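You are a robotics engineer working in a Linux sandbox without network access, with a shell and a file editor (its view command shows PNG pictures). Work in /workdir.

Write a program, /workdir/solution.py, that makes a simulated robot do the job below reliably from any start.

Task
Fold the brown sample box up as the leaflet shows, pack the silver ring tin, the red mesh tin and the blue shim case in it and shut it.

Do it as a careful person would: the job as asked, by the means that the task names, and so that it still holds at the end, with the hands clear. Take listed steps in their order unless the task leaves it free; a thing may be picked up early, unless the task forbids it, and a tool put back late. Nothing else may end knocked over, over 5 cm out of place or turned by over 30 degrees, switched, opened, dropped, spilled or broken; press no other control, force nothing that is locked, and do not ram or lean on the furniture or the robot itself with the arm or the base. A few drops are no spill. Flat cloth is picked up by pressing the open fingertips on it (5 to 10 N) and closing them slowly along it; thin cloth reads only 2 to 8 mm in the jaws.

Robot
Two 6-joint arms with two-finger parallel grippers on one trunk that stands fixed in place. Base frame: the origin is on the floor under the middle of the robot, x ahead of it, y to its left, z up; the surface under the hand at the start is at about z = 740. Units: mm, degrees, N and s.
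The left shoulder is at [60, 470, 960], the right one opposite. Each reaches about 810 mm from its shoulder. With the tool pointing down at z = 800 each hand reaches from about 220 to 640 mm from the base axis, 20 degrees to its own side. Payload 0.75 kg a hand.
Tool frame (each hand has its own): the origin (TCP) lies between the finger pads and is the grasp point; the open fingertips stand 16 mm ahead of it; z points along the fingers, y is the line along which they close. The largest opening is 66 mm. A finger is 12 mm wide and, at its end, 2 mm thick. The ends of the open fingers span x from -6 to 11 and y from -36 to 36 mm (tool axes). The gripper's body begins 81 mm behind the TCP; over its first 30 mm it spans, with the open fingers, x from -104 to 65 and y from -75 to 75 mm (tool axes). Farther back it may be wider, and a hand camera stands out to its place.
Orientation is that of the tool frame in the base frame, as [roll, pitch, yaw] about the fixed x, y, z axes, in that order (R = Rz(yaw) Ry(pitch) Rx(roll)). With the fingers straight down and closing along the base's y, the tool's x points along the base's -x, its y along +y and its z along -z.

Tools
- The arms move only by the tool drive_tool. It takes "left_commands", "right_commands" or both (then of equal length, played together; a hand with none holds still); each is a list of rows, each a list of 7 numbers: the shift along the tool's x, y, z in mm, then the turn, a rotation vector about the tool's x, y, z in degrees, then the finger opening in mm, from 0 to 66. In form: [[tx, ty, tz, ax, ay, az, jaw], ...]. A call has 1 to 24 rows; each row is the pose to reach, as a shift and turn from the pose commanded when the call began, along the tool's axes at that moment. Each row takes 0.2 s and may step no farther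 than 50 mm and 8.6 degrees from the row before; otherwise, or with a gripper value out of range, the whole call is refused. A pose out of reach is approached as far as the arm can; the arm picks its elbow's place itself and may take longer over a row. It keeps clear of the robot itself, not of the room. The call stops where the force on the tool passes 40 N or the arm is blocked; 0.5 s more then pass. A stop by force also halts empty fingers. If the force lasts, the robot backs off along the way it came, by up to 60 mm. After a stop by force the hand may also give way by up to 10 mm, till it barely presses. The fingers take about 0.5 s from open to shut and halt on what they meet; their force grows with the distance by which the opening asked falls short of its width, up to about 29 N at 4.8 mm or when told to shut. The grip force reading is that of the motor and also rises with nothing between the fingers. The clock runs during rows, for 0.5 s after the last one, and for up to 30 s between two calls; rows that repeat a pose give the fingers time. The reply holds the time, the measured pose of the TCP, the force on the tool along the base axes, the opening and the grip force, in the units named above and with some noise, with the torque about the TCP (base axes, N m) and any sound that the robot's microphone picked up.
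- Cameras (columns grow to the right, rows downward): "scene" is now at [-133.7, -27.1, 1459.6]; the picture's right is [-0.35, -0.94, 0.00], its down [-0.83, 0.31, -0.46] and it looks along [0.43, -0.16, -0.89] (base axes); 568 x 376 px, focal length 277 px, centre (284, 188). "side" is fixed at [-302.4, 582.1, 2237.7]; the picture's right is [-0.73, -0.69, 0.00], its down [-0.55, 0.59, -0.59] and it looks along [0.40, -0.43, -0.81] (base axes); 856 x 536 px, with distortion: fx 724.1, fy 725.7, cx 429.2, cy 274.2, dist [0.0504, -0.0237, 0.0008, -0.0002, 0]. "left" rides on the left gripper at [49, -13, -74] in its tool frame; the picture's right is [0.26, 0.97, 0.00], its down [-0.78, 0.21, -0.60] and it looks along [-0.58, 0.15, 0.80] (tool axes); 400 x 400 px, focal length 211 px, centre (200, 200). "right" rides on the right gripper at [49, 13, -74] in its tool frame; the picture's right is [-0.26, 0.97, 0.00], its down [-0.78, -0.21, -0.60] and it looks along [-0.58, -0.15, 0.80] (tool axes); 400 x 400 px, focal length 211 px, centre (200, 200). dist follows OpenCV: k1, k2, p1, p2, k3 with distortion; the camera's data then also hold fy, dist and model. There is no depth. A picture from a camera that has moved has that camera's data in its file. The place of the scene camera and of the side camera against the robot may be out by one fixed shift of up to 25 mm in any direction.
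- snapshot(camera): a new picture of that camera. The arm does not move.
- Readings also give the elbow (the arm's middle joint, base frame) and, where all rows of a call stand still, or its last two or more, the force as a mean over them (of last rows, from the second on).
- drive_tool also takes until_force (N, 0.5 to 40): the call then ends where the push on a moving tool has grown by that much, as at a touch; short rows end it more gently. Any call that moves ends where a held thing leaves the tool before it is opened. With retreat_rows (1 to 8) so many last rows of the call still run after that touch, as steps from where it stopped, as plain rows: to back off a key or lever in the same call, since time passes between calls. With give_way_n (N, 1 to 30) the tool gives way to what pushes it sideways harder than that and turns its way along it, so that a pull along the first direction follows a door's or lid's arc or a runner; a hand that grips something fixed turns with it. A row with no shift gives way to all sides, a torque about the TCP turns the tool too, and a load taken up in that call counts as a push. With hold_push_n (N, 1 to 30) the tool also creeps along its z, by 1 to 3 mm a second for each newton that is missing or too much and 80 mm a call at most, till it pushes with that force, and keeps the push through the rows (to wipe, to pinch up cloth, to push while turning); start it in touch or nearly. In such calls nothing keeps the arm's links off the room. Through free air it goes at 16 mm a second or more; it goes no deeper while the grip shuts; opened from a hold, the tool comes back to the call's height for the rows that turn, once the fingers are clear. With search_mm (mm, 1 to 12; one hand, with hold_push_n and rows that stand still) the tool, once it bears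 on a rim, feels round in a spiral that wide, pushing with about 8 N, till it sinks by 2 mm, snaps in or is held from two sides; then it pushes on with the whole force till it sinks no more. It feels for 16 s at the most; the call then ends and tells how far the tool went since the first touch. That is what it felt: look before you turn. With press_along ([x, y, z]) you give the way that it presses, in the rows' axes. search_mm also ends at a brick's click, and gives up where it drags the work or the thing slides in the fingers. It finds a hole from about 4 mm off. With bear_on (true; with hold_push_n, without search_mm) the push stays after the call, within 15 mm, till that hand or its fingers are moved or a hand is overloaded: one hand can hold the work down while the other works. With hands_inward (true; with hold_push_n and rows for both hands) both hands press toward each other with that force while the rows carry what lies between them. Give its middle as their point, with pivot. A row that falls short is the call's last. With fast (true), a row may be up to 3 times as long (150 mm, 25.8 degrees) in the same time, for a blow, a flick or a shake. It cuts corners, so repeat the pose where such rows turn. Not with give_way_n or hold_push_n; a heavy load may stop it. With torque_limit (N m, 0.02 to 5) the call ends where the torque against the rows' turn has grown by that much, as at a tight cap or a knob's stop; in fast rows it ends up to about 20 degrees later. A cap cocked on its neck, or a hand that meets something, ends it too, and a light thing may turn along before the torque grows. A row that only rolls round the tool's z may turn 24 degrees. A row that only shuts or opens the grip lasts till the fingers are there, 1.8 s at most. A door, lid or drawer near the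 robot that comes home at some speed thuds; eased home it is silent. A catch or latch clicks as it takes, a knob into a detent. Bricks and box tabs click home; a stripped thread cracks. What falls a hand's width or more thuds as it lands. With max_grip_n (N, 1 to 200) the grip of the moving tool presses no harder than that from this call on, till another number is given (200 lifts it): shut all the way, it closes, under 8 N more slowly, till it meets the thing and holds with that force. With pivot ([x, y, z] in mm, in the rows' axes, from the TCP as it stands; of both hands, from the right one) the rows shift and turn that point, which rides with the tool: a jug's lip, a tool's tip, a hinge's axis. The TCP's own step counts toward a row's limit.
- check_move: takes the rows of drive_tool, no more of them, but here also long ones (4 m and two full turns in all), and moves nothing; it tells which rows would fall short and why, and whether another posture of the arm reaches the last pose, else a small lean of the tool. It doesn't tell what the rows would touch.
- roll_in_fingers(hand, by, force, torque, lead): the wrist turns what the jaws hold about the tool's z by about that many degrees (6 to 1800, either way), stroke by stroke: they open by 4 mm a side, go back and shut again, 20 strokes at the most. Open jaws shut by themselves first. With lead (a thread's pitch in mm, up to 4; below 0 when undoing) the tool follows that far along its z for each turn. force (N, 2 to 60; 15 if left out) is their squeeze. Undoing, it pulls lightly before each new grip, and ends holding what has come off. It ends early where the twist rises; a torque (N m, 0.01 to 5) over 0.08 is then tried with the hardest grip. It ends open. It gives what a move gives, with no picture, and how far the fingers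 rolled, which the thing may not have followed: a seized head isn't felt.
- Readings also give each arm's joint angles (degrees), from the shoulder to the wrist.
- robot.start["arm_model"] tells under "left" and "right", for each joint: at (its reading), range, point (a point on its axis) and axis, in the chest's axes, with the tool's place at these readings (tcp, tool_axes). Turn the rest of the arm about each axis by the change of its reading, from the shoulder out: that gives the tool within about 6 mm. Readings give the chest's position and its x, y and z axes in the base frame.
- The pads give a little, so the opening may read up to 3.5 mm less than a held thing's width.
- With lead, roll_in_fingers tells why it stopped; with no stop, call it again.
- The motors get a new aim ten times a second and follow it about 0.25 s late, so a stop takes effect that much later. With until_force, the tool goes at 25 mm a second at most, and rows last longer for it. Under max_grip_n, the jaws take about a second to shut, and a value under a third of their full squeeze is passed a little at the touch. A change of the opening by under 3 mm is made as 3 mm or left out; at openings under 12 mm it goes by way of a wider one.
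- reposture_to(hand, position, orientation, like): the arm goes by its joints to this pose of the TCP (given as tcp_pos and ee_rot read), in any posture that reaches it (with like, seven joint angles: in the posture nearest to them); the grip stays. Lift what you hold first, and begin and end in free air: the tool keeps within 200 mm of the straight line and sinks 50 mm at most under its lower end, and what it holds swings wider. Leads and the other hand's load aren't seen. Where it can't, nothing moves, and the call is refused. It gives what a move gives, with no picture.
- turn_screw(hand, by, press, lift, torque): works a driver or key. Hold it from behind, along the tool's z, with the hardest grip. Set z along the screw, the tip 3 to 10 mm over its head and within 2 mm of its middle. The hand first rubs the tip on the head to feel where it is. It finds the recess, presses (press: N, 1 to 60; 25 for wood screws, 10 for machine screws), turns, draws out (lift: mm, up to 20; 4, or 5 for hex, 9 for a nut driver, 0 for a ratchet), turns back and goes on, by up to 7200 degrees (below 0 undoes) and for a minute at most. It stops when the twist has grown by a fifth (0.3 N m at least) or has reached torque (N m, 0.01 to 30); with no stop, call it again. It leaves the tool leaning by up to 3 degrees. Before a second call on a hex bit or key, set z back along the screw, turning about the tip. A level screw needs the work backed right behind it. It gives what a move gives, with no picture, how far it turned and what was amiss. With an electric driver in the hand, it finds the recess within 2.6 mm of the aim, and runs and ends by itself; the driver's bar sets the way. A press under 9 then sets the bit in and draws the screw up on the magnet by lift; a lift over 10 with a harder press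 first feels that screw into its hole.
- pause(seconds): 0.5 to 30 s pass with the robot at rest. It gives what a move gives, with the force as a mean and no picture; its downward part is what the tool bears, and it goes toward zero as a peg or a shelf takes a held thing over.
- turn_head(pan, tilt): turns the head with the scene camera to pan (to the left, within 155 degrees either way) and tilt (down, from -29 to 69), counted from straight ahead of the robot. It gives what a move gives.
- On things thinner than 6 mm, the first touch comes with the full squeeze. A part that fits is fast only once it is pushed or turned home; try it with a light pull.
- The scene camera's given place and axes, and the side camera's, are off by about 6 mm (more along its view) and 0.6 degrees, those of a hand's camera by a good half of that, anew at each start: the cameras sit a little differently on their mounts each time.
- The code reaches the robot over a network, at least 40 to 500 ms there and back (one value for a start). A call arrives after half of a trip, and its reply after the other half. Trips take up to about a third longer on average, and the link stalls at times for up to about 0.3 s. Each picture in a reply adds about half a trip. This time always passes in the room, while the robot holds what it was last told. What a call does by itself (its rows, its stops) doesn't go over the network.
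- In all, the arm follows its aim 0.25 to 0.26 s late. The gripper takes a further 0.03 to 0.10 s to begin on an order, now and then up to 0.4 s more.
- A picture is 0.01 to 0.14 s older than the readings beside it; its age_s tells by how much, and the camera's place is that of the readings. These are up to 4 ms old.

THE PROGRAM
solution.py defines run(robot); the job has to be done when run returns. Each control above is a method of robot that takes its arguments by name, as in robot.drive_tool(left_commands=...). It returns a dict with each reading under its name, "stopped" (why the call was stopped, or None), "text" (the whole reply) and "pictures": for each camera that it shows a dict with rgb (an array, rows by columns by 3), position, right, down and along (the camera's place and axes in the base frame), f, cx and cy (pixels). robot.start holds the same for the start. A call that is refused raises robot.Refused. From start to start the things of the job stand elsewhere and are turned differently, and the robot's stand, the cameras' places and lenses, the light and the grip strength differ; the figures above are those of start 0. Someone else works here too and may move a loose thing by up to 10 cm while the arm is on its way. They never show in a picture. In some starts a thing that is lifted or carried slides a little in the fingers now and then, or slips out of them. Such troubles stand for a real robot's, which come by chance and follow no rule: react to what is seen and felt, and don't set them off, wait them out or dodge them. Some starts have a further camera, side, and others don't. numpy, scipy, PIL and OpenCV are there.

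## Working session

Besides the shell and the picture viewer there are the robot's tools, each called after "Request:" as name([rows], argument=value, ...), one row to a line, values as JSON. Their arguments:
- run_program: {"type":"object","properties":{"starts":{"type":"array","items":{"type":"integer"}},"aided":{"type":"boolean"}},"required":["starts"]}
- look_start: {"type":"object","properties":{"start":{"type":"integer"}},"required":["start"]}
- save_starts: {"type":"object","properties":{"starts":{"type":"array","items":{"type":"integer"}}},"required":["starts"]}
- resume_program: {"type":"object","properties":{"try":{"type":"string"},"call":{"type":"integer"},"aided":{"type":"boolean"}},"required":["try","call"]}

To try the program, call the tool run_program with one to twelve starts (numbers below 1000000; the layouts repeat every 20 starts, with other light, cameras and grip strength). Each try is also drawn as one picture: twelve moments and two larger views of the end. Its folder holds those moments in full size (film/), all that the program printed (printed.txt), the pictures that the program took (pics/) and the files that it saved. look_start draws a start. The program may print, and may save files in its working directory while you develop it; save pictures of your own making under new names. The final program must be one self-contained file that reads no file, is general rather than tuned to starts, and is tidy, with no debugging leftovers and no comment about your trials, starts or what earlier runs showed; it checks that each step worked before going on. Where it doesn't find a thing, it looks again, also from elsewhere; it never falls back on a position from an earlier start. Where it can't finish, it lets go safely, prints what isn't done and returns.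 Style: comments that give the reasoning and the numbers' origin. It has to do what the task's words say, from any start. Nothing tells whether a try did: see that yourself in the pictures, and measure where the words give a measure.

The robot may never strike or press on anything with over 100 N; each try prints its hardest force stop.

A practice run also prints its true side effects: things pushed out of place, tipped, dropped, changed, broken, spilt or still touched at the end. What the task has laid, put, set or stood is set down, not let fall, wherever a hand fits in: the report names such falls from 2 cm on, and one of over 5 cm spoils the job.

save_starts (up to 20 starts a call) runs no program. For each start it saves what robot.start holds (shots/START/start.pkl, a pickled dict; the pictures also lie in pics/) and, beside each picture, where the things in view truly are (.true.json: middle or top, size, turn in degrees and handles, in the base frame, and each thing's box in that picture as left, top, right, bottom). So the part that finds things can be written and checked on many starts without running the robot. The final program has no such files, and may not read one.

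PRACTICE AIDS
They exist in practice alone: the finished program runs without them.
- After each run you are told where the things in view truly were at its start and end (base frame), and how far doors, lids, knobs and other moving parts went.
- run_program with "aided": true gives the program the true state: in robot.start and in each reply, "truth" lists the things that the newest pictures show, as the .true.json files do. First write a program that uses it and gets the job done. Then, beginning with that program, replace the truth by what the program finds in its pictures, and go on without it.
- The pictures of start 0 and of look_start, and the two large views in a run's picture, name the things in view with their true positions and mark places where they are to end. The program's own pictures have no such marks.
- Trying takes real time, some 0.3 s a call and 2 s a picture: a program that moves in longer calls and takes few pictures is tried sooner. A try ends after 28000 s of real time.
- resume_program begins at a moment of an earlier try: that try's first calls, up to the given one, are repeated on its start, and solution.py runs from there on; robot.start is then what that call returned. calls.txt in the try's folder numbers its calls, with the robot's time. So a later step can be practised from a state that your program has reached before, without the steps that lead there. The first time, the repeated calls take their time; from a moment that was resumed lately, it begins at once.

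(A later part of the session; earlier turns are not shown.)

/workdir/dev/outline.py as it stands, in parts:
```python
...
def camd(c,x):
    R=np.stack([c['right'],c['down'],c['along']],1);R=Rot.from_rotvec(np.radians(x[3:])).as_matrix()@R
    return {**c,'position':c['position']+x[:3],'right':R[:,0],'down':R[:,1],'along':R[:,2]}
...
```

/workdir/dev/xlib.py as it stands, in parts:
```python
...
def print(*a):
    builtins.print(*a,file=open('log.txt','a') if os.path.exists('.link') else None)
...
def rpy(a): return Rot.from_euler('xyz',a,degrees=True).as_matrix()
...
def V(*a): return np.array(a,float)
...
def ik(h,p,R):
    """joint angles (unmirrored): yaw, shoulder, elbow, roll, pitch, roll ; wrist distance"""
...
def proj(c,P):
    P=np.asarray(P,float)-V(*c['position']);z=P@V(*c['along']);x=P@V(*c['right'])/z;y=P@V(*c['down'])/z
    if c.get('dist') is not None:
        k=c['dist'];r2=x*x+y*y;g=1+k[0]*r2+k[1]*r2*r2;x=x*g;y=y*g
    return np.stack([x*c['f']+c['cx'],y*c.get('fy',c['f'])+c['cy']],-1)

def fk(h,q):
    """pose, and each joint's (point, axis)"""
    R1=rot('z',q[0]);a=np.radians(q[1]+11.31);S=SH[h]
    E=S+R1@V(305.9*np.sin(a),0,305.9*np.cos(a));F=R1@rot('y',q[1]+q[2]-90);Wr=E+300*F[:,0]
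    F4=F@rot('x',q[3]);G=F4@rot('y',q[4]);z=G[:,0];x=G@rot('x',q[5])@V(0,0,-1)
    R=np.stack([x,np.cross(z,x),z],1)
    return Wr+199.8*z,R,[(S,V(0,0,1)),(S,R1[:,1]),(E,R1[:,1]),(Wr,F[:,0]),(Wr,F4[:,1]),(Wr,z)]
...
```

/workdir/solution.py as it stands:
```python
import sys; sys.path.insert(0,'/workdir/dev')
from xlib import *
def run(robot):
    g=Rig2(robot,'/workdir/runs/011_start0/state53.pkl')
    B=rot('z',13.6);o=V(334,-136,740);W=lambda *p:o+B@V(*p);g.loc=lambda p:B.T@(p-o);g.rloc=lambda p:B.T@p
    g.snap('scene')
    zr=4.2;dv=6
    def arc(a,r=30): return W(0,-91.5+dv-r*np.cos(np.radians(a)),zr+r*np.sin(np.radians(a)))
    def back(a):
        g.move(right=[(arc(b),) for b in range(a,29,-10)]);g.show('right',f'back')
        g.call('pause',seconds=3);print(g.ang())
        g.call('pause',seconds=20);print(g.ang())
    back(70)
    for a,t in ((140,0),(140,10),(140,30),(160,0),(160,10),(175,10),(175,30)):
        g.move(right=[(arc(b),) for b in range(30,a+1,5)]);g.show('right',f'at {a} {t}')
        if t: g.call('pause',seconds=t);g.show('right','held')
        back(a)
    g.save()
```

View /workdir/pics/m1.png

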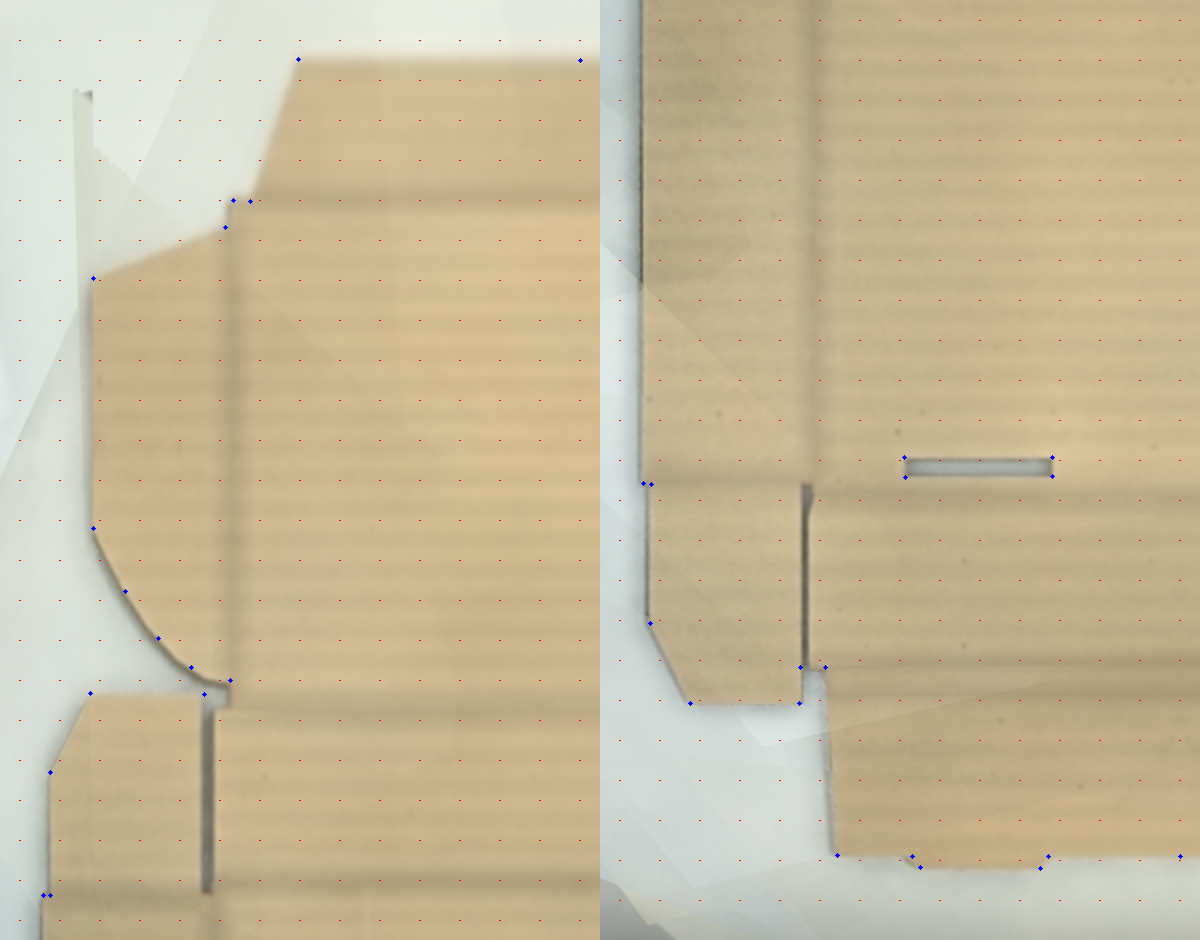

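```bash
cd /workdir; cat > dev/kin1.py <<'E'
import sys;sys.path.insert(0,'/workdir/dev')
from outline import *
X,xs=pickle.load(open('/workdir/dev/ba007.pkl','rb'))
data={'left':[],'right':[]}
for f,x in sorted(xs.items()):
    r=pickle.load(open(f,'rb'));h=r['cam'];c=r['pictures'][h];k=camd(c,x)
    p=V(*r[h+'_tcp_pos']);R=rpy(r[h+'_ee_rot']);q,_=ik(h,p,R)
    Rc=np.stack([c['right'],c['down'],c['along']],1);Rt=np.stack([k['right'],k['down'],k['along']],1)
    mp=R.T@(c['position']-p);mR=R.T@Rc
    data[h].append((q,mp,mR,np.array(k['position']),Rt,np.array(r[h+'_joint angles']),np.array(c['position']),Rc))
    print(f[-7:-4],h,q,mp,x)
pickle.dump(data,open('dev/kin1.pkl','wb'))
print(data['left'][0][2].round(4).tolist(),data['right'][0][2].round(4).tolist())
E
python3 dev/kin1.py; cat runs/007_start13/solution.py
```

```text
009 right [43.5 27.8 84.9  4.4 88.5  3.2] [ 48.2  13.2 -73.7] [-0.6 -8.4  0.6  5.6  1.1  1.7]
012 right [ 32.8  12.1 105.7  22.8  63.3  33.9] [ 48.5  13.7 -73.2] [-4.5 -7.7  3.6  4.4 -2.4  0.8]
015 right [55.5 34.8 79.4 -5.2 90.3 -1.9] [ 47.9  12.7 -73.5] [ 0.6 -7.3  0.6  4.8  3.   1.9]
018 right [ 48.7  35.4  72.6  -9.2  85.7 -34.1] [ 47.8  12.7 -73.8] [ 3.9 -7.  -1.5  4.5  2.3  2.7]
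021 right [ 30.    3.1 123.1  36.   44.7 -87.2] [ 48.3  13.8 -72.7] [ 8.1 -7.1  0.6  2.8 -2.6  0.4]
024 right [ 21.   31.   87.6  35.5  62.7 -28.4] [ 48.1  12.9 -73.1] [ 1.  -9.9 -2.2  3.8 -3.5  0.1]
030 right [ 39.2  14.6 118.3  33.1  37.2  18.3] [ 48.9  13.2 -73.3] [-1.8 -8.5  0.9  2.9 -2.9  0.1]
036 right [ 35.9  19.3 119.8  71.7  29.9 -28.9] [ 48.8  13.2 -72.9] [  1.1 -11.5  -2.9   0.7  -3.6  -1.3]
039 right [ 31.9  24.2  96.2   9.2  56.8 -35.5] [ 47.9  12.9 -73.3] [ 2.4 -8.2 -1.5  4.1 -1.4  1.6]
042 right [48.4 25.  95.  -6.8 61.2 52.9] [ 48.4  13.6 -73.3] [-6.9 -7.   3.5  3.9  0.4  2.3]
045 right [39.7 26.9 99.   6.9 37.5 36.1] [ 48.9  14.  -73.2] [-3.6 -9.1  1.8  3.1 -1.9  1.3]
052 left [-48.8  29.6  91.1 -32.3  47.2  31. ] [ 47.3 -11.8 -73.6] [-10.7  -6.6  -7.5   1.5  -3.5   0.8]
055 left [-53.3  35.1  76.8 -12.   57.5  48.2] [ 48.4 -11.1 -73.2] [-9.3 -8.4 -4.9  0.1 -4.   0.7]
058 left [-47.9  34.7  75.9 -15.2  52.6  36.3] [ 48.4 -11.7 -73.5] [-9.7 -8.9 -5.3  0.5 -3.9  0.9]
061 left [-50.7  25.6  94.7 -25.2  49.9  10.2] [ 48.  -12.2 -73.8] [-10.3  -6.9  -8.2   1.1  -3.8   0.6]
064 left [-51.   41.6  57.8 -19.8  62.6  37. ] [ 47.6 -11.2 -73.5] [-10.4  -9.7  -6.2   0.7  -3.7   1.8]
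067 left [-61.4  42.   71.6  -7.8  46.  -51.2] [ 47.7 -12.7 -73.4] [-12.  -10.2  -7.   -0.5  -3.6   0.4]
070 left [-50.6  46.6  64.7 -11.7  52.1  20.6] [ 48.3 -11.6 -73.9] [-10.4 -10.   -6.1   0.3  -3.9   0.8]
076 left [-61.   37.   72.  -13.2  53.7 -50.2] [ 47.2 -13.1 -73.9] [-11.9 -10.2  -8.3  -0.1  -3.8   1. ]
079 left [-50.6  28.8 100.4 -48.1  28.5  29.6] [ 48.1 -12.  -73.9] [-11.8  -6.4  -7.4   1.6  -3.    0.4]
082 left [-43.3  54.3  57.2 -45.3  62.6 -40.7] [ 47.2 -13.4 -74.1] [-13.9 -10.5 -12.3   3.1  -2.7   1.5]
085 left [-56.   47.1  58.4 -19.8  69.4 -25.3] [ 47.5 -11.9 -74.1] [-11.8 -10.  -10.4   1.1  -4.2   1.5]
088 left [-46.2  30.6  77.5 -25.   69.3 -25.9] [ 48. -12. -74.] [-10.6  -9.1 -10.    2.   -3.8   1.4]
091 left [-58.6  33.3  76.7 -30.6  40.   51.1] [ 48.3 -11.8 -73.6] [-11.   -8.5  -5.8   0.2  -3.1   1.1]
094 left [-54.8  43.1  65.8   8.1  66.8 -31.6] [ 47.5 -12.5 -73.2] [ -9.2 -10.4  -6.7  -0.3  -4.8   0.1]
097 left [-44.2  41.   75.7 -46.5  41.7  75.9] [ 48.2 -11.8 -73.7] [-11.5  -7.2  -6.5   1.9  -2.6   1.2]
[[0.2566, -0.775, -0.5776], [0.9665, 0.2063, 0.1525], [0.0011, -0.5974, 0.802]] [[-0.2541, -0.7768, -0.5763], [0.9671, -0.2042, -0.151], [-0.0004, -0.5957, 0.8031]]
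import sys; sys.path.insert(0,'/workdir/dev')
from xlib import *
def run(robot):
    g=Rig(robot);rng=np.random.default_rng(1)
    g.move(left=[([300,150,1000],D)])
    for h,other in (('right','left'),('left','right')):
        n=0
        while n<16:
            p=V(rng.uniform(300,480),rng.uniform(-230,-60) if h=='right' else rng.uniform(-120,60),rng.uniform(820,920))
            R=rot('x',rng.uniform(-10,40)*(1 if h=='right' else -1))@rot('z',rng.uniform(-30,110)*(1 if h=='right' else -1))@rot('y',rng.uniform(-15,25))@D
            q,d=ik(h,p,R)
            if not(d<570 and q[1]<62 and 25<q[4]<115 and abs(q[5])<150 and p[0]-200*R[0,2]<520): continue
            g.go(h,p,R);g.snap(h);n+=1
            dp=rng.normal(size=3)*4
            g.go(h,p+dp)
        g.go(h,[300,-350 if h=='right' else 150,1000],D)
    for j in (66,50,35,20,10,0):
        g.move(left=[(None,None,j)]*4,right=[(None,None,j)]*4);g.snap('left','jaw');g.snap('right','jaw')
    g.move(right=[([380,-150,950],D,66)],left=[([380,10,950],rot('z',-90)@rot('y',-50)@D,66)])
    for yaw in (0,45,90,135,180):
        g.go('right',None,rot('z',yaw)@D);g.snap('left','finger')
    g.go('right',None,rot('z',90)@D,0);g.go('right');g.snap('left','finger')
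```

```bash
cd /workdir; cat > dev/kin2.py <<'E'
import sys;sys.path.insert(0,'/workdir/dev')
from outline import *
np.set_printoptions(precision=2)
data=pickle.load(open('dev/kin1.pkl','rb'))
for s in range(3):
    st=pickle.load(open(f'shots/{s}/start.pkl','rb'))
    for h in data:
        c=st['pictures'][h];p=V(*st[h+'_tcp_pos']);R=rpy(st[h+'_ee_rot']);Rc=np.stack([c['right'],c['down'],c['along']],1)
        print(h,R.T@(c['position']-p),(R.T@Rc).round(4).tolist())
MP={'left':V(48.8,-13,-73.8),'right':V(48.8,13,-73.8)}
def tau(h,q):
    p,R,js=fk(h,q);E=js[2][0];Wr=js[3][0];S=js[0][0];t=np.zeros(6)
    for c,m,k in [(S+.7*(E-S),.8,1),(E+.55*(Wr-E),.73,2),(Wr+120*R[:,2],.85,5)]:
        for j,(o,a) in enumerate(js[:k+1]): t[j]+=np.cross((c-o)/1000,[0,0,-9.81*m])@a
    return t
for h in data:
    mR=Rot.from_matrix([d[2] for d in data[h]]).mean().as_matrix()
    Q=[]
    for q,mp,_,pt,Rt,ja,pc,Rc in data[h]:
        R=Rc@mR.T;Q.append(ik(h,pc-R@MP[h],R)[0])
    for flex in(0,1):
        def res(z):
            out=[]
            for q,d in zip(Q,data[h]):
                p,R,_=fk(h,q+z[:6]+flex*z[12:18]*tau(h,q));pc=p+R@(MP[h]+z[6:9]);Rc=R@Rot.from_rotvec(np.radians(z[9:12])).as_matrix()@mR
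                out.append(np.r_[pc+z[18:21]-d[3],Rot.from_matrix(Rc@d[4].T).as_rotvec(degrees=True)*2])
            return np.r_[np.ravel(out),z[:6]/4,z[6:9]/3,z[9:12]/.4,z[12:18]/1,z[18:21]/1]
        z=least_squares(res,np.zeros(21)).x;e=res(z)[:6*len(Q)].reshape(-1,6)
        print(h,'dq',z[:6],'mount',z[6:12],'flex',z[12:18],z[18:],'rms',e.std(0)/[1,1,1,2,2,2])
    for q,d in zip(Q,data[h]):
        Rt=d[4]@(Rot.from_rotvec(np.radians(z[9:12])).as_matrix()@mR).T;qt=ik(h,d[3]-Rt@(MP[h]+z[6:9]),Rt)[0];print(q.round(0),qt-q,tau(h,q)[1:5])
E
python3 dev/kin2.py
```

```text
left [ 49.99 -12.61 -74.  ] [[0.2567, -0.7751, -0.5774], [0.9665, 0.2056, 0.1538], [-0.0005, -0.5975, 0.8018]]
right [ 48.86  12.02 -73.29] [[-0.2557, -0.7759, -0.5767], [0.9668, -0.2059, -0.1516], [-0.0011, -0.5963, 0.8028]]
left [ 49.98 -12.76 -73.57] [[0.2552, -0.7758, -0.577], [0.9669, 0.2056, 0.1512], [0.0013, -0.5965, 0.8027]]
right [ 48.71  12.14 -73.32] [[-0.2569, -0.7761, -0.576], [0.9664, -0.2062, -0.1534], [0.0003, -0.596, 0.803]]
left [ 49.89 -13.52 -73.58] [[0.2569, -0.7749, -0.5774], [0.9665, 0.2062, 0.1531], [0.0003, -0.5975, 0.8019]]
right [ 48.26  12.22 -73.42] [[-0.2561, -0.7751, -0.5777], [0.9667, -0.2053, -0.1529], [-0.0002, -0.5976, 0.8018]]
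left dq [-2.03 -0.14  0.78  4.23 -3.19 -3.78] mount [ 0.84 -0.37  2.22 -0.28 -0.22 -0.04] flex [-0. -0. -0.  0.  0. -0.] [-2.29 -0.05 -0.09] rms [0.58 0.75 0.52 0.16 0.15 0.09]
left dq [-2.03 -0.67  0.74  4.15 -3.11 -3.79] mount [ 0.83 -0.45  2.63 -0.26 -0.2  -0.03] flex [ 0.    0.05  0.04  0.34 -0.53  0.  ] [-2.08 -0.17 -0.24] rms [0.49 0.73 0.52 0.2  0.13 0.08]
[-49.  30.  91. -32.  47.  31.] [-2.33 -0.52  1.31  4.29 -3.6  -4.02] [7.67 3.44 0.34 0.12]
[-53.  36.  76. -12.  58.  48.] [-2.29 -0.39  1.07  4.31 -3.21 -4.17] [8.29 3.61 0.16 0.17]
[-48.  35.  76. -15.  53.  36.] [-2.3  -0.68  1.55  4.54 -3.55 -4.28] [8.39 3.75 0.2  0.27]
[-51.  26.  95. -25.  50.  10.] [-2.37 -0.46  1.23  4.18 -3.54 -4.08] [7.25 3.39 0.28 0.12]
[-51.  42.  57. -20.  63.  37.] [-2.21 -0.65  1.59  4.37 -3.57 -3.84] [9.11 3.96 0.3  0.28]
[-61.  42.  71.  -8.  46. -51.] [-2.21 -0.21  1.05  4.55 -3.41 -4.29] [8.88 3.73 0.09 0.34]
[-50.  47.  64. -12.  52.  21.] [-2.24 -0.55  1.48  4.53 -3.45 -4.25] [9.18 3.73 0.15 0.27]
[-61.  37.  72. -13.  54. -50.] [-2.3  -0.23  1.08  4.45 -3.5  -4.26] [8.6  3.79 0.17 0.28]
[-50.  29. 100. -48.  29.  30.] [-2.45 -0.41  1.19  4.32 -3.81 -4.05] [7.48 3.34 0.28 0.15]
[-43.  55.  57. -45.  63. -41.] [-2.06 -1.15  2.92  3.47 -4.49 -2.54] [ 9.49  3.63  0.59 -0.02]
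[-56.  47.  58. -20.  70. -25.] [-2.2  -0.41  1.34  4.16 -3.57 -3.88] [9.13 3.65 0.3  0.07]
[-46.  31.  78. -25.  69. -26.] [-2.23 -0.74  1.64  3.97 -3.67 -3.77] [7.86 3.57 0.38 0.01]
[-58.  33.  76. -31.  40.  51.] [-2.26 -0.21  0.88  4.72 -3.45 -4.14] [8.52 4.   0.31 0.4 ]
[-55.  43.  65.   8.  67. -32.] [-2.28 -0.52  1.37  4.3  -3.07 -4.36] [ 8.8   3.56 -0.12  0.07]
[-44.  41.  75. -47.  42.  76.] [-2.23 -0.7   1.74  4.06 -3.99 -3.47] [8.85 3.76 0.43 0.16]
right dq [-0.83 -0.8   1.12  3.35 -2.6  -4.74] mount [ 4.1  -3.55 -1.61 -0.4  -0.35  0.02] flex [ 0. -0.  0.  0.  0.  0.] [-1.81 -1.88 -0.39] rms [0.67 0.56 0.63 0.14 0.08 0.16]
right dq [-0.81 -1.69  0.68  3.37 -2.61 -4.64] mount [ 4.08 -3.71 -1.25 -0.41 -0.36  0.03] flex [ 0.    0.1   0.19  0.62 -0.12  0.  ] [-1.2  -1.53 -0.62] rms [0.64 0.5  0.41 0.14 0.18 0.11]
[44. 28. 85.  4. 89.  3.] [-0.81 -1.18  1.86  3.28 -2.9  -4.62] [ 7.1   3.04 -0.07 -0.36]
[ 33.  12. 106.  23.  63.  34.] [-1.14 -1.33  1.78  3.54 -2.63 -5.18] [ 5.84  3.27 -0.31 -0.05]
[56. 35. 79. -5. 91. -2.] [-0.6  -1.19  1.93  3.32 -2.97 -4.24] [ 7.59  2.94  0.09 -0.42]
[ 49.  35.  72.  -9.  86. -34.] [-0.76 -1.56  2.49  3.27 -3.32 -4.33] [ 7.95  3.28  0.15 -0.23]
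[ 30.   3. 123.  36.  45. -87.] [-1.13 -1.22  1.39  3.55 -2.26 -5.26] [ 4.81  3.2  -0.34  0.05]
[ 21.  31.  87.  36.  63. -28.] [-1.05 -1.31  2.23  3.6  -3.01 -5.45] [ 7.63  3.29 -0.45 -0.1 ]
[ 39.  15. 118.  33.  37.  18.] [-1.   -1.14  1.68  4.06 -2.71 -5.72] [ 5.75  2.94 -0.24  0.08]
[ 36.  19. 120.  72.  30. -29.] [-0.98 -1.06  1.63  4.31 -2.27 -6.06] [ 6.14  2.86 -0.31 -0.2 ]
[ 32.  24.  96.   9.  57. -36.] [-0.89 -1.32  2.15  3.4  -3.37 -4.88] [ 6.98  3.23 -0.11  0.04]
[48. 25. 95. -7. 61. 53.] [-0.75 -1.35  1.98  3.23 -3.04 -4.48] [ 6.99  3.17  0.09 -0.03]
[40. 27. 99.  7. 37. 36.] [-0.93 -1.31  2.1   3.69 -3.26 -5.2 ] [ 7.26  3.27 -0.06  0.28]
```

```bash
cd /workdir; cat > dev/t1.py <<'E'
import sys;sys.path.insert(0,'/workdir/dev')
from xlib import *
import cv2,glob
ims=[]
for f in sorted(glob.glob('runs/007*/snap*.pkl'))[32:44]:
    r=pickle.load(open(f,'rb'));h=r['cam'];c=r['pictures'][h];print(f,h,r[h+'_opening'])
    if len(ims) in (0,1) and r[h+'_opening']>60 or r[h+'_opening']<1:
        p=V(*r[h+'_tcp_pos']);R=rpy(r[h+'_ee_rot']);im=cv2.resize(c['rgb'][100:400],None,fx=2,fy=2,interpolation=cv2.INTER_CUBIC)
        im=(255*(im/255.)**.6).astype('u1')
        j=r[h+'_opening']/2
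        for s in(1,-1):
            for P in[(-6,s*j,16),(6,s*j,16),(0,s*j,0),(0,s*j,-16)]:
                q=(proj(c,p+R@V(*P))-[0,100])*2+.5;cv2.circle(im,tuple(int(v) for v in q),2,(255,0,0),-1)
        ims.append(im)
cv2.imwrite('pics/m1.png',np.vstack([np.hstack(ims[:2]),np.hstack(ims[2:4])])[...,::-1])
E
python3 dev/t1.py
```

```text
runs/007_start13/snap101.pkl left 65.9
runs/007_start13/snap102.pkl right 65.9
runs/007_start13/snap104.pkl left 50.0
runs/007_start13/snap105.pkl right 50.0
runs/007_start13/snap107.pkl left 35.1
runs/007_start13/snap108.pkl right 35.1
runs/007_start13/snap110.pkl left 20.0
runs/007_start13/snap111.pkl right 20.0
runs/007_start13/snap113.pkl left 10.0
runs/007_start13/snap114.pkl right 10.0
runs/007_start13/snap116.pkl left 0.0
runs/007_start13/snap117.pkl right 0.0
```

View /workdir/pics/m1.png

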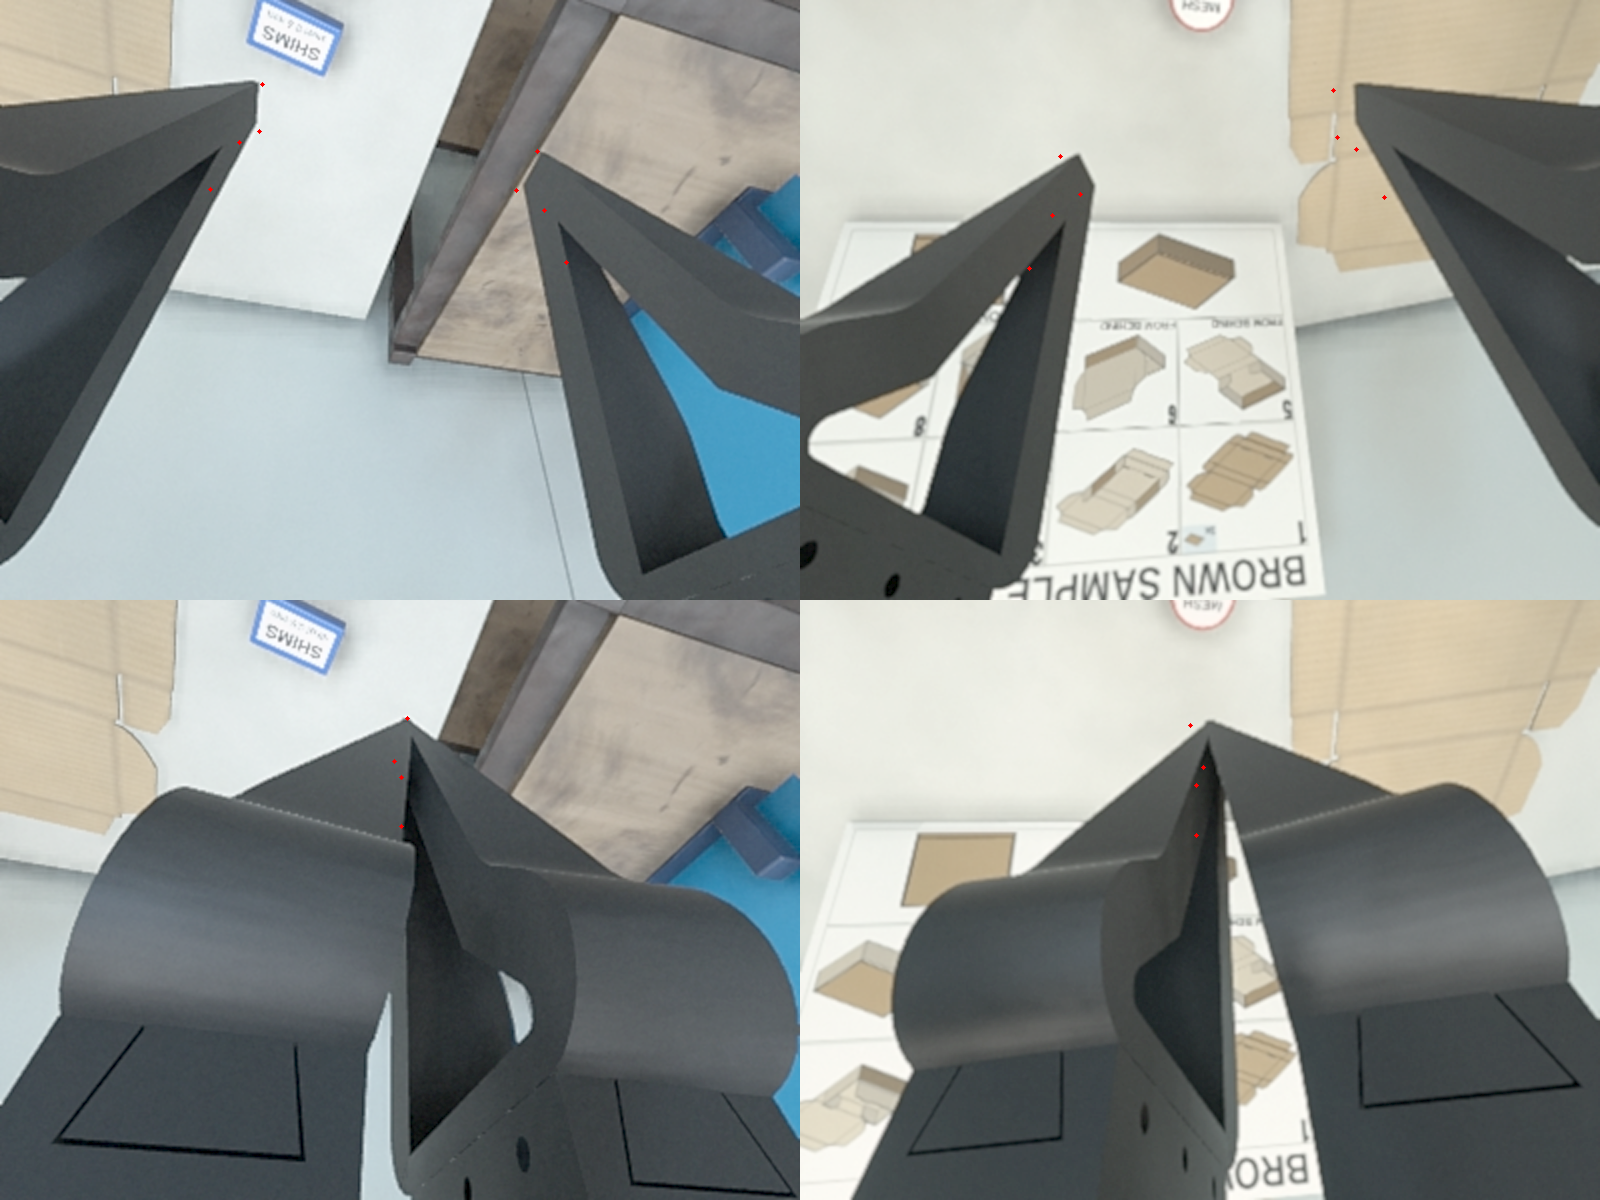

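```bash
cd /workdir; ls runs/012_start0/film runs/011_start0/pics runs/010_start0/pics runs/009_start0/pics; cat runs/009_start0/solution.py; head -40 runs/009_start0/log.txt
```

```text
runs/009_start0/pics:
000_left.json
000_left.png
000_right.json
000_right.png
000_scene.json
000_scene.png
000_side.json
000_side.png
006_scene.json
006_scene.png
022_right.json
022_right.png
036_right.json
036_right.png
045_right.json
045_right.png
047_scene.json
047_scene.png

runs/010_start0/pics:
037_right.json
037_right.png
038_scene.json
038_scene.png
071_right.json
071_right.png
072_scene.json
072_scene.png

runs/011_start0/pics:
038_right.json
038_right.png
039_scene.json
039_scene.png
069_right.json
069_right.png
070_scene.json
070_scene.png

runs/012_start0/film:
00_32s.png
01_51s.png
02_64s.png
03_86s.png
04_100s.png
05_137s.png
06_176s.png
07_241s.png
08_304s.png
09_386s.png
10_432s.png
11_499s.png
import sys; sys.path.insert(0,'/workdir/dev')
from xlib import *
def run(robot):
    g=Rig2(robot)
    B=rot('z',13.6);o=V(336,-141,740);W=lambda *p:o+B@V(*p);g.loc=lambda p:B.T@(p-o);g.rloc=lambda p:B.T@p
    g.sync('left',[330,40,960]);g.sync('right',[370,-280,960])
    g.point('right',(0,-33,16))
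    RL=rot('z',-65)@rot('y',-35)@D
    RR=B@rot('x',30)@D
    g.move(left=[(W(0,40,100),RL,0)],right=[(W(0,-155,100),RR,66)])
    g.move(left=[(W(0,40,16),)],right=[(W(0,-155,16),)]);g.snap('scene')
    g.show('left');g.show('right')
    zl=g.touch('left');g.go('left',F=(0,0,-18));g.show('left')
    zr=g.touch('right')-740;g.go('right',W(0,-155,zr),F=(0,0,-1));g.show('right');g.snap('right');g.save()
    for v in range(-150,-119,3):
        g.go('right',W(0,v,zr));g.show('right',v)
    g.snap('right');g.save()
    for z in (1,2,3,5,8,12,16):
        g.go('right',W(0,-120+z/2,zr+z),F=(0,0,0));g.show('right',z)
    g.snap('right');g.snap('scene')
[5]  l tip [-1.2 39.5 19.5] err [-1.2 -0.5  3.5] F [-1.6  5.1  2.9] jaw 0.0 [336.0, -141.0, 741.0] -76.0 0 
[5]  r tip [  -0.1 -154.8   15.3] err [-0.1  0.2 -0.7] F [1.6 1.1 3.4] jaw 65.9 [336.0, -141.0, 741.0] -76.0 0 
touch left 747.8
[12]  l tip [-1.6 41.4  7.4] err [-1.   4.9 -0.4] F [ 0.3 -4.5 10.7] jaw 0.0 [335.0, -139.0, 741.0] -77.0 0 
touch right 744.3
[18]  r tip [  -2.1 -155.6    4.1] err [-2.1 -0.6 -0.2] F [2.9 0.2 1.9] jaw 65.5 [334.0, -139.0, 741.0] -77.0 0 
saved 19
[20] -150 r tip [  -1.9 -155.8    4.1] err [-1.9 -5.8 -0.1] F [-1.6 -5.5  7. ] jaw 65.9 [334.0, -139.0, 741.0] -77.0 0 
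[21] -147 r tip [  -1.9 -155.7    4.2] err [-1.9 -8.7 -0.1] F [-5.3 -9.2 10.9] jaw 65.9 [334.0, -139.0, 741.0] -77.0 0 
[22] -144 r tip [  -1.3 -155.1    4.2] err [ -1.3 -11.1  -0.1] F [-10.6 -10.3  12.7] jaw 65.9 [334.0, -139.0, 741.0] -77.0 0 
[23] -141 r tip [   0.3 -152.7    4.3] err [  0.3 -11.7   0. ] F [-10.3  -9.   12.5] jaw 65.9 [334.0, -139.0, 741.0] -77.0 0 
[24] -138 r tip [   1.7 -149.9    4.3] err [  1.7 -11.9   0. ] F [-7.9 -9.6 12.7] jaw 65.9 [334.0, -138.0, 741.0] -77.0 0 
[25] -135 r tip [   1.8 -149.6    4.1] err [  1.8 -14.6  -0.2] F [ -8.  -10.2  11.9] jaw 65.9 [334.0, -138.0, 741.0] -77.0 0 
[26] -132 r tip [   2.3 -149.2    4.1] err [  2.3 -17.2  -0.2] F [ -7.9 -12.7  15.4] jaw 65.9 [334.0, -138.0, 741.0] -77.0 0 
[27] -129 r tip [   2.7 -148.1    4. ] err [  2.7 -19.1  -0.3] F [ -8.9 -12.8  14.2] jaw 65.9 [334.0, -138.0, 741.0] -77.0 0 
[28] -126 r tip [   3.8 -140.7    4.2] err [  3.8 -14.7  -0.1] F [-6.2 -9.9 10.2] jaw 65.9 [334.0, -138.0, 741.0] -77.0 0 
[29] -123 r tip [   1.9 -130.2    4.4] err [ 1.9 -7.2  0.1] F [-6.6 -5.2  5.8] jaw 65.9 [334.0, -138.0, 741.0] -77.0 0 
[30] -120 r tip [   2.3 -128.6    4.3] err [ 2.3 -8.6  0. ] F [-7.6 -8.   6.8] jaw 65.9 [334.0, -138.0, 741.0] -77.0 0 
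saved 31
[32] 1 r tip [   3.4 -128.2    4.3] err [ 3.4 -8.7 -1. ] F [-1.9 -4.7 -3. ] jaw 65.9 [334.0, -138.0, 741.0] -77.0 0 
[33] 2 r tip [   3.4 -127.6    6. ] err [ 3.4 -8.6 -0.3] F [-0.7 -5.1 -5.9] jaw 65.9 [334.0, -138.0, 741.0] -77.0 0 
[34] 3 r tip [   3.3 -127.6    6.2] err [ 3.3 -9.1 -1.1] F [ 0.6 -5.6 -5.5] jaw 65.9 [334.0, -138.0, 741.0] -77.0 0 
[35] 5 r tip [   3.5 -127.2    8. ] err [ 3.5 -9.7 -1.3] F [ 1.4 -5.5 -7.1] jaw 65.9 [334.0, -138.0, 741.0] -76.0 0 rs=3
[36] 8 r tip [   3.6 -126.9   11. ] err [  3.6 -10.9  -1.2] F [ 1.4 -6.2 -7. ] jaw 65.9 [334.0, -138.0, 741.0] -76.0 0 rs=7
[37] 12 r tip [   3.5 -126.2   14.4] err [  3.5 -12.2  -1.9] F [ 1.1 -6.2 -8.4] jaw 65.9 [334.0, -138.0, 741.0] -76.0 0 rs=11
[38] 16 r tip [   3.4 -125.2   17.3] err [  3.4 -13.2  -3. ] F [ 1.  -7.3 -8.9] jaw 65.9 [334.0, -137.0, 742.0] -76.0 0 rs=15
```

View /workdir/runs/012_start0/film.png

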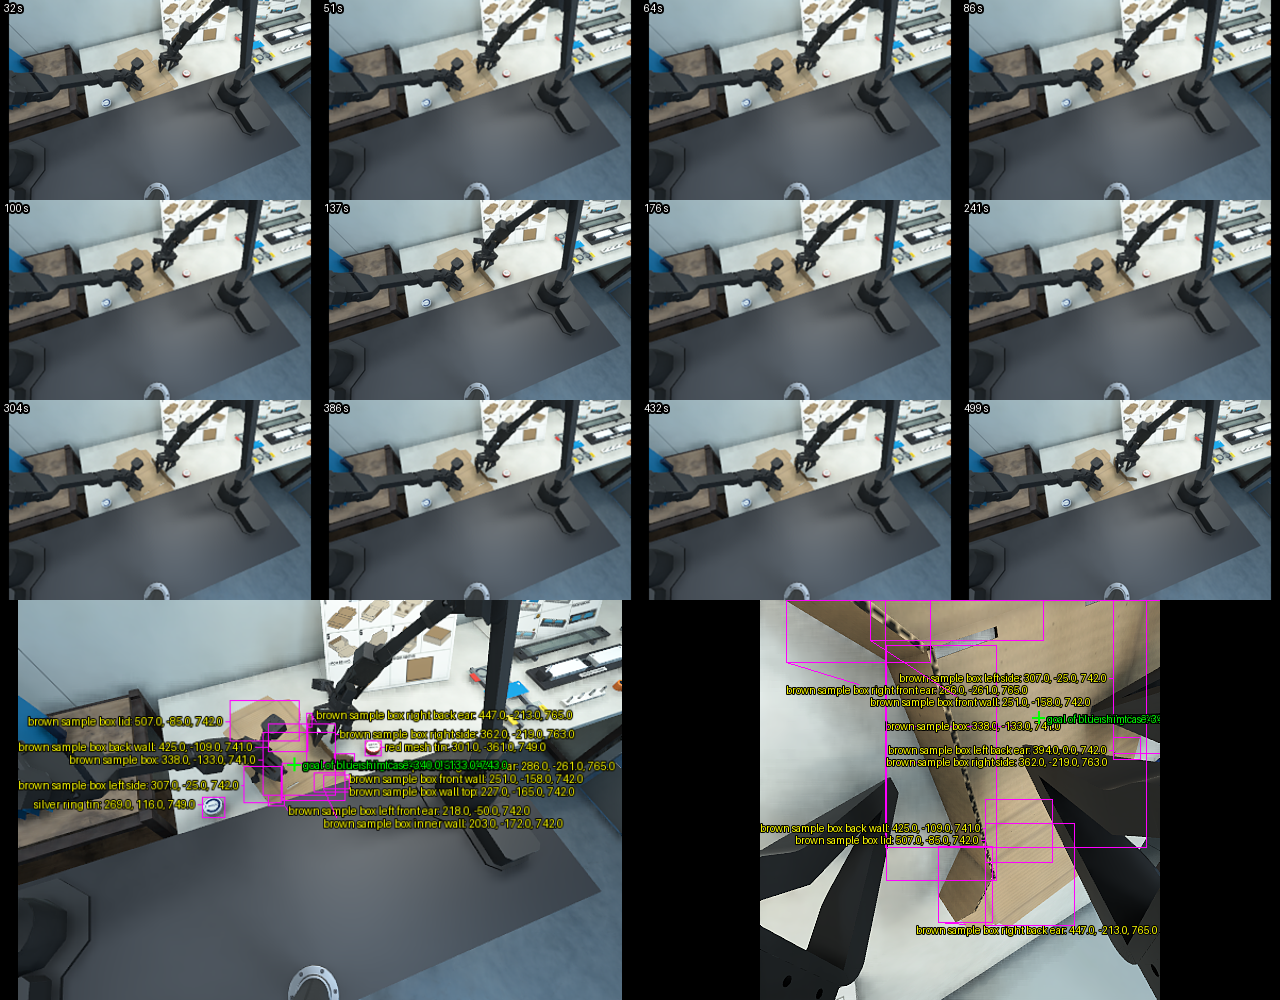

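```bash
cd /workdir; cat > dev/t2.py <<'E'
import sys;sys.path.insert(0,'/workdir/dev')
from outline import *
np.set_printoptions(precision=2)
for h in('left','right'):
    A=[];b=[];J=[]
    for f in sorted(glob.glob('runs/007*/snap*.pkl')):
        r=pickle.load(open(f,'rb'))
        if r['cam']!=h: continue
        c=r['pictures'][h];p=V(*r[h+'_tcp_pos']);R=rpy(r[h+'_ee_rot']);A.append(np.c_[R,np.eye(3)]);b.append(c['position']-p)
        q=ik(h,p,R)[0];ja=V(*r[h+'_joint angles'])[[0,1,3,4,5,6]]*(V(-1,1,1,-1,1,-1) if h=='left' else 1);J.append(ja-q)
    A=np.vstack(A);b=np.concatenate(b);x=np.linalg.lstsq(A,b,rcond=None)[0];print(h,x,(A@x-b).std(),np.mean(J,0),np.std(J,0))
print(c['position'],c['right'],c.keys(),r['right_tcp_pos'])
E
python3 dev/t2.py
```

```text
left [ 48.5  -12.71 -74.07   1.04  -0.19  -0.31] 0.25217135683248404 [ 0.    0.1  -0.12  0.    0.04  0.03] [0.03 0.04 0.06 0.07 0.05 0.08]
right [ 48.73  12.89 -73.55   0.16   0.69  -0.2 ] 0.2543972018383246 [ 0.01  0.11 -0.1  -0.    0.03 -0.03] [0.03 0.04 0.04 0.07 0.06 0.07]
[ 252.1 -338.  1073.5] [0.25 0.97 0.  ] dict_keys(['position', 'right', 'down', 'along', 'f', 'cx', 'cy', 'age_s', 'rgb']) [381.2, -151.4, 950.9]
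```

```bash
cd /workdir; cat > dev/fing.py <<'E'
import sys;sys.path.insert(0,'/workdir/dev')
from outline import *
np.set_printoptions(precision=2)
MP={'left':V(48.7,-12.8,-73.8),'right':V(48.7,12.8,-73.8)}
def mR(h):
    s=1 if h=='left' else -1
    M=np.array([[.2562*s,-.7757,-.5769],[.9666,.2056*s,.1526*s],[0,-.5968,.8024]]);return Rot.from_matrix(M).as_matrix()
def pr(h,m,P):
    R=Rot.from_rotvec(np.radians(m[3:])).as_matrix()@mR(h);X=(P-MP[h]-m[:3])@R;return X[...,:2]/X[...,2:]*211+200
S=[]
for s in range(20):
    st=pickle.load(open(f'shots/{s}/start.pkl','rb'))
    for h in MP: S.append(((s,h),st['pictures'][h]['rgb'],st[h+'_opening']))
for f in sorted(glob.glob('runs/007*/snap*.pkl'))[32:38]:
    r=pickle.load(open(f,'rb'));h=r['cam'];S.append(((13,h),r['pictures'][h]['rgb'],r[h+'_opening']))
keys=sorted({s[0] for s in S})
print(st['pictures']['left']['f'],st['pictures']['left']['cx'])
# params: tip x-, tip x+, A x at z=-30, T1 (x,y), C (x,y) at z=-20, tipz, y'
G0=V(-5,4.5,20,-5,2,-15,10,16,0)
def lines(G):
    z,y=G[7:9];return np.array([[(G[0],y,z),(G[1],y,z)],[(G[1],y,z),(G[2],y,-30)],[(G[5],G[6],-20),(G[3],G[4],z)]])
T=[np.linspace(.25,.75,6),np.linspace(.08,.9,14),np.linspace(.1,.92,14)]
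def pts(G,jaw):
    L=lines(G);P=np.vstack([l[0]+(l[1]-l[0])*t[:,None] for l,t in zip(L,T)]);Dn=np.vstack([(l[1]-l[0])+0*t[:,None] for l,t in zip(L,T)])
    P=P+V(0,jaw/2,0);return np.vstack([P,P*V(1,-1,1)]),np.vstack([Dn,-Dn*V(1,-1,1)])
def meas(h,m,G,im,jaw,rng):
    P,Dn=pts(G,jaw);q=pr(h,m,P);t=pr(h,m,P+Dn*.01)-q;n=np.c_[-t[:,1],t[:,0]];n/=np.linalg.norm(n,axis=1)[:,None]
    br=im.astype(float).mean(2);s=np.arange(-rng-3,rng+3.01,.5);X=q[:,None]+s[None,:,None]*n[:,None]
    B=mc(br,[X[...,1]-.5,X[...,0]-.5],order=1,mode='nearest');g=B[:,8:-4]+B[:,7:-5]-B[:,5:-7]-B[:,4:-8]
    j=g.argmax(1);jj=np.clip(j,1,g.shape[1]-2);a,b,d=[g[np.arange(len(j)),jj+e] for e in(-1,0,1)]
    off=s[6:-6][jj]+.25*(a-d)/np.minimum(a-2*b+d,-1e-6)
    return (j==jj)&(b>60),q+off[:,None]*n,n
z=np.r_[G0,np.zeros(6*len(keys))]
for rng in(16,10,6,4,3,3):
    Ms=[meas(k[1],z[9+6*keys.index(k):][:6],z[:9],im,j,rng) for k,im,j in S]
    def res(z):
        o=[(z[:7]-G0[:7])/10,(z[7:9]-G0[7:9])/float(sys.argv[1]),(z[9:].reshape(-1,6)/V(2.5,2.5,2.5,.3,.3,.3)).ravel()]
        for (k,im,j),(ok,Tq,n) in zip(S,Ms): o.append(((pr(k[1],z[9+6*keys.index(k):][:6],pts(z[:9],j)[0])-Tq)*n).sum(1)[ok]/.6)
        return np.concatenate(o)
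    for _ in range(2):
        e=res(z);J=np.array([(res(z+1e-3*d)-e)/1e-3 for d in np.eye(len(z))]).T;w=1/(1+(e/(rng/2))**2);w[:len(z)]=1
        z=z-np.linalg.solve(J.T@(J*w[:,None]),J.T@(w*e))
    print(rng,z[:9],np.median(abs(e[len(z):]))*.6,len(e)-len(z))
m=z[9:].reshape(-1,6);print(m.mean(0),m.std(0),m[keys.index((13,'left'))],m[keys.index((13,'right'))])
ims=[]
for (k,im,j) in S[:2]+S[-2:]:
    im=cv2.resize(im[120:300],None,fx=2,fy=2,interpolation=cv2.INTER_CUBIC)
    for q in pr(k[1],m[keys.index(k)],pts(z[:9],j)[0]): cv2.circle(im,(int(q[0]*2),int((q[1]-120)*2)),1,(255,0,0),-1)
    ims.append(im)
cv2.imwrite('pics/m1.png',np.vstack([np.hstack(ims[:2]),np.hstack(ims[2:4])])[...,::-1])
E
python3 dev/fing.py 2 | tail -3; python3 dev/fing.py 0.01
```

```text
3 [ -4.49   2.93  -1.75 -20.68  11.06  -8.82   0.55  19.23   0.64] 0.19292204586204198 644
3 [ -5.14   1.67  -4.23 -24.43  13.28  -4.92  -3.09  20.24   1.15] 0.23389093620214785 737
[ 0.06 -0.34 -0.14  0.05 -0.    0.01] [4.71 2.54 1.14 0.35 0.09 0.1 ] [ 5.69  1.74  0.74  1.07 -0.07 -0.12] [-2.9  -2.02  0.03  0.06 -0.06  0.04]
211.0 200.0
16 [ 65.22   1.81  10.92 -12.61   6.84 -14.65   7.14  16.    -0.01] 2.722597904401377 516
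10 [ 49.52   2.24   7.92 -15.65   6.42 -18.15   8.67  16.     0.  ] 2.0733799878564874 720
6 [ 26.94   3.31   3.22 -16.96   7.61 -14.87   6.31  16.     0.  ] 1.0233844327430717 697
4 [  5.41   3.67  -0.08 -19.03   9.96 -10.94   2.96  16.     0.01] 0.39746086267850167 796
3 [  9.97   2.73  -2.12 -19.4    9.6   -9.62   1.22  16.     0.  ] 0.21196509827918178 962
3 [  7.59   2.65  -2.94 -17.27   8.08  -8.64   0.77  16.     0.  ] 0.19322797144320036 1056
[ 0.03 -0.25  1.21  0.    0.02  0.04] [4.55 3.11 3.67 0.47 0.12 0.16] [ 5.18  2.33  1.98  1.19 -0.19 -0.07] [-3.21 -3.16  0.34 -0.12 -0.05  0.08]
```

View /workdir/pics/m1.png

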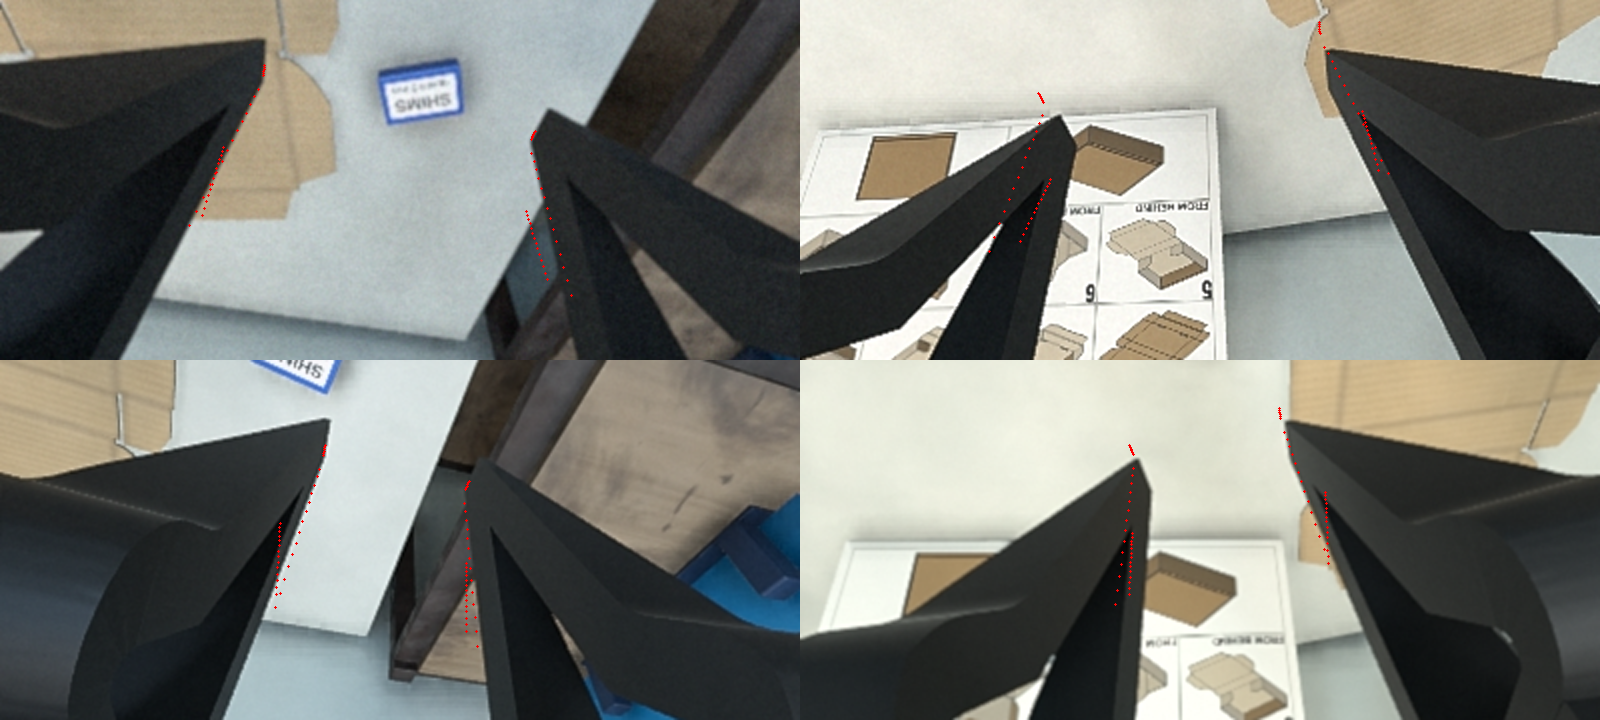

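```bash
cd /workdir; sed -i 's/^G0=.*/G0=V(6,-5,-16,6,1.5,20,10,16,0)/' dev/fing.py; python3 dev/fing.py 2 | tail -2; python3 dev/fing.py 0.01
```

```text
3 [ 10.41  -4.94 -13.3    6.99  -0.86  17.45  12.17  22.8    2.15] 0.18889512980605005 2523
[-0.01 -0.03 -0.27 -0.09 -0.    0.03] [2.92 2.06 4.01 1.03 0.25 0.18] [-0.1   2.06  2.18  1.41  0.19  0.01] [ 2.09 -5.15 -0.21 -1.27  0.4   0.33]
211.0 200.0
16 [17.99 -2.2  -9.4   8.76 -2.49 17.48 10.68 16.    0.02] 0.8013420753128605 2734
10 [32.2  -2.16 -9.3   8.86 -1.61 17.62  9.4  16.    0.02] 0.2853634438133138 2574
6 [11.39 -1.82 -9.03  8.93 -1.13 17.56 10.47 16.    0.02] 0.23819243549992397 2358
4 [45.23 -1.73 -9.03  9.1  -1.63 17.78  9.73 16.    0.01] 0.213085431591427 2750
3 [ 7.69 -1.77 -9.11  9.06 -0.61 17.49 11.64 16.    0.01] 0.20899630838639505 2249
3 [47.43 -1.66 -9.09  9.19 -1.64 17.87  9.51 16.    0.01] 0.2041157655454249 2744
[-0.08 -0.03 -0.88 -0.1  -0.01  0.01] [2.88 2.35 3.84 0.99 0.23 0.16] [-0.16  2.91  1.44  1.38  0.15  0.18] [ 1.93 -5.62 -0.56 -1.25  0.24  0.27]
```

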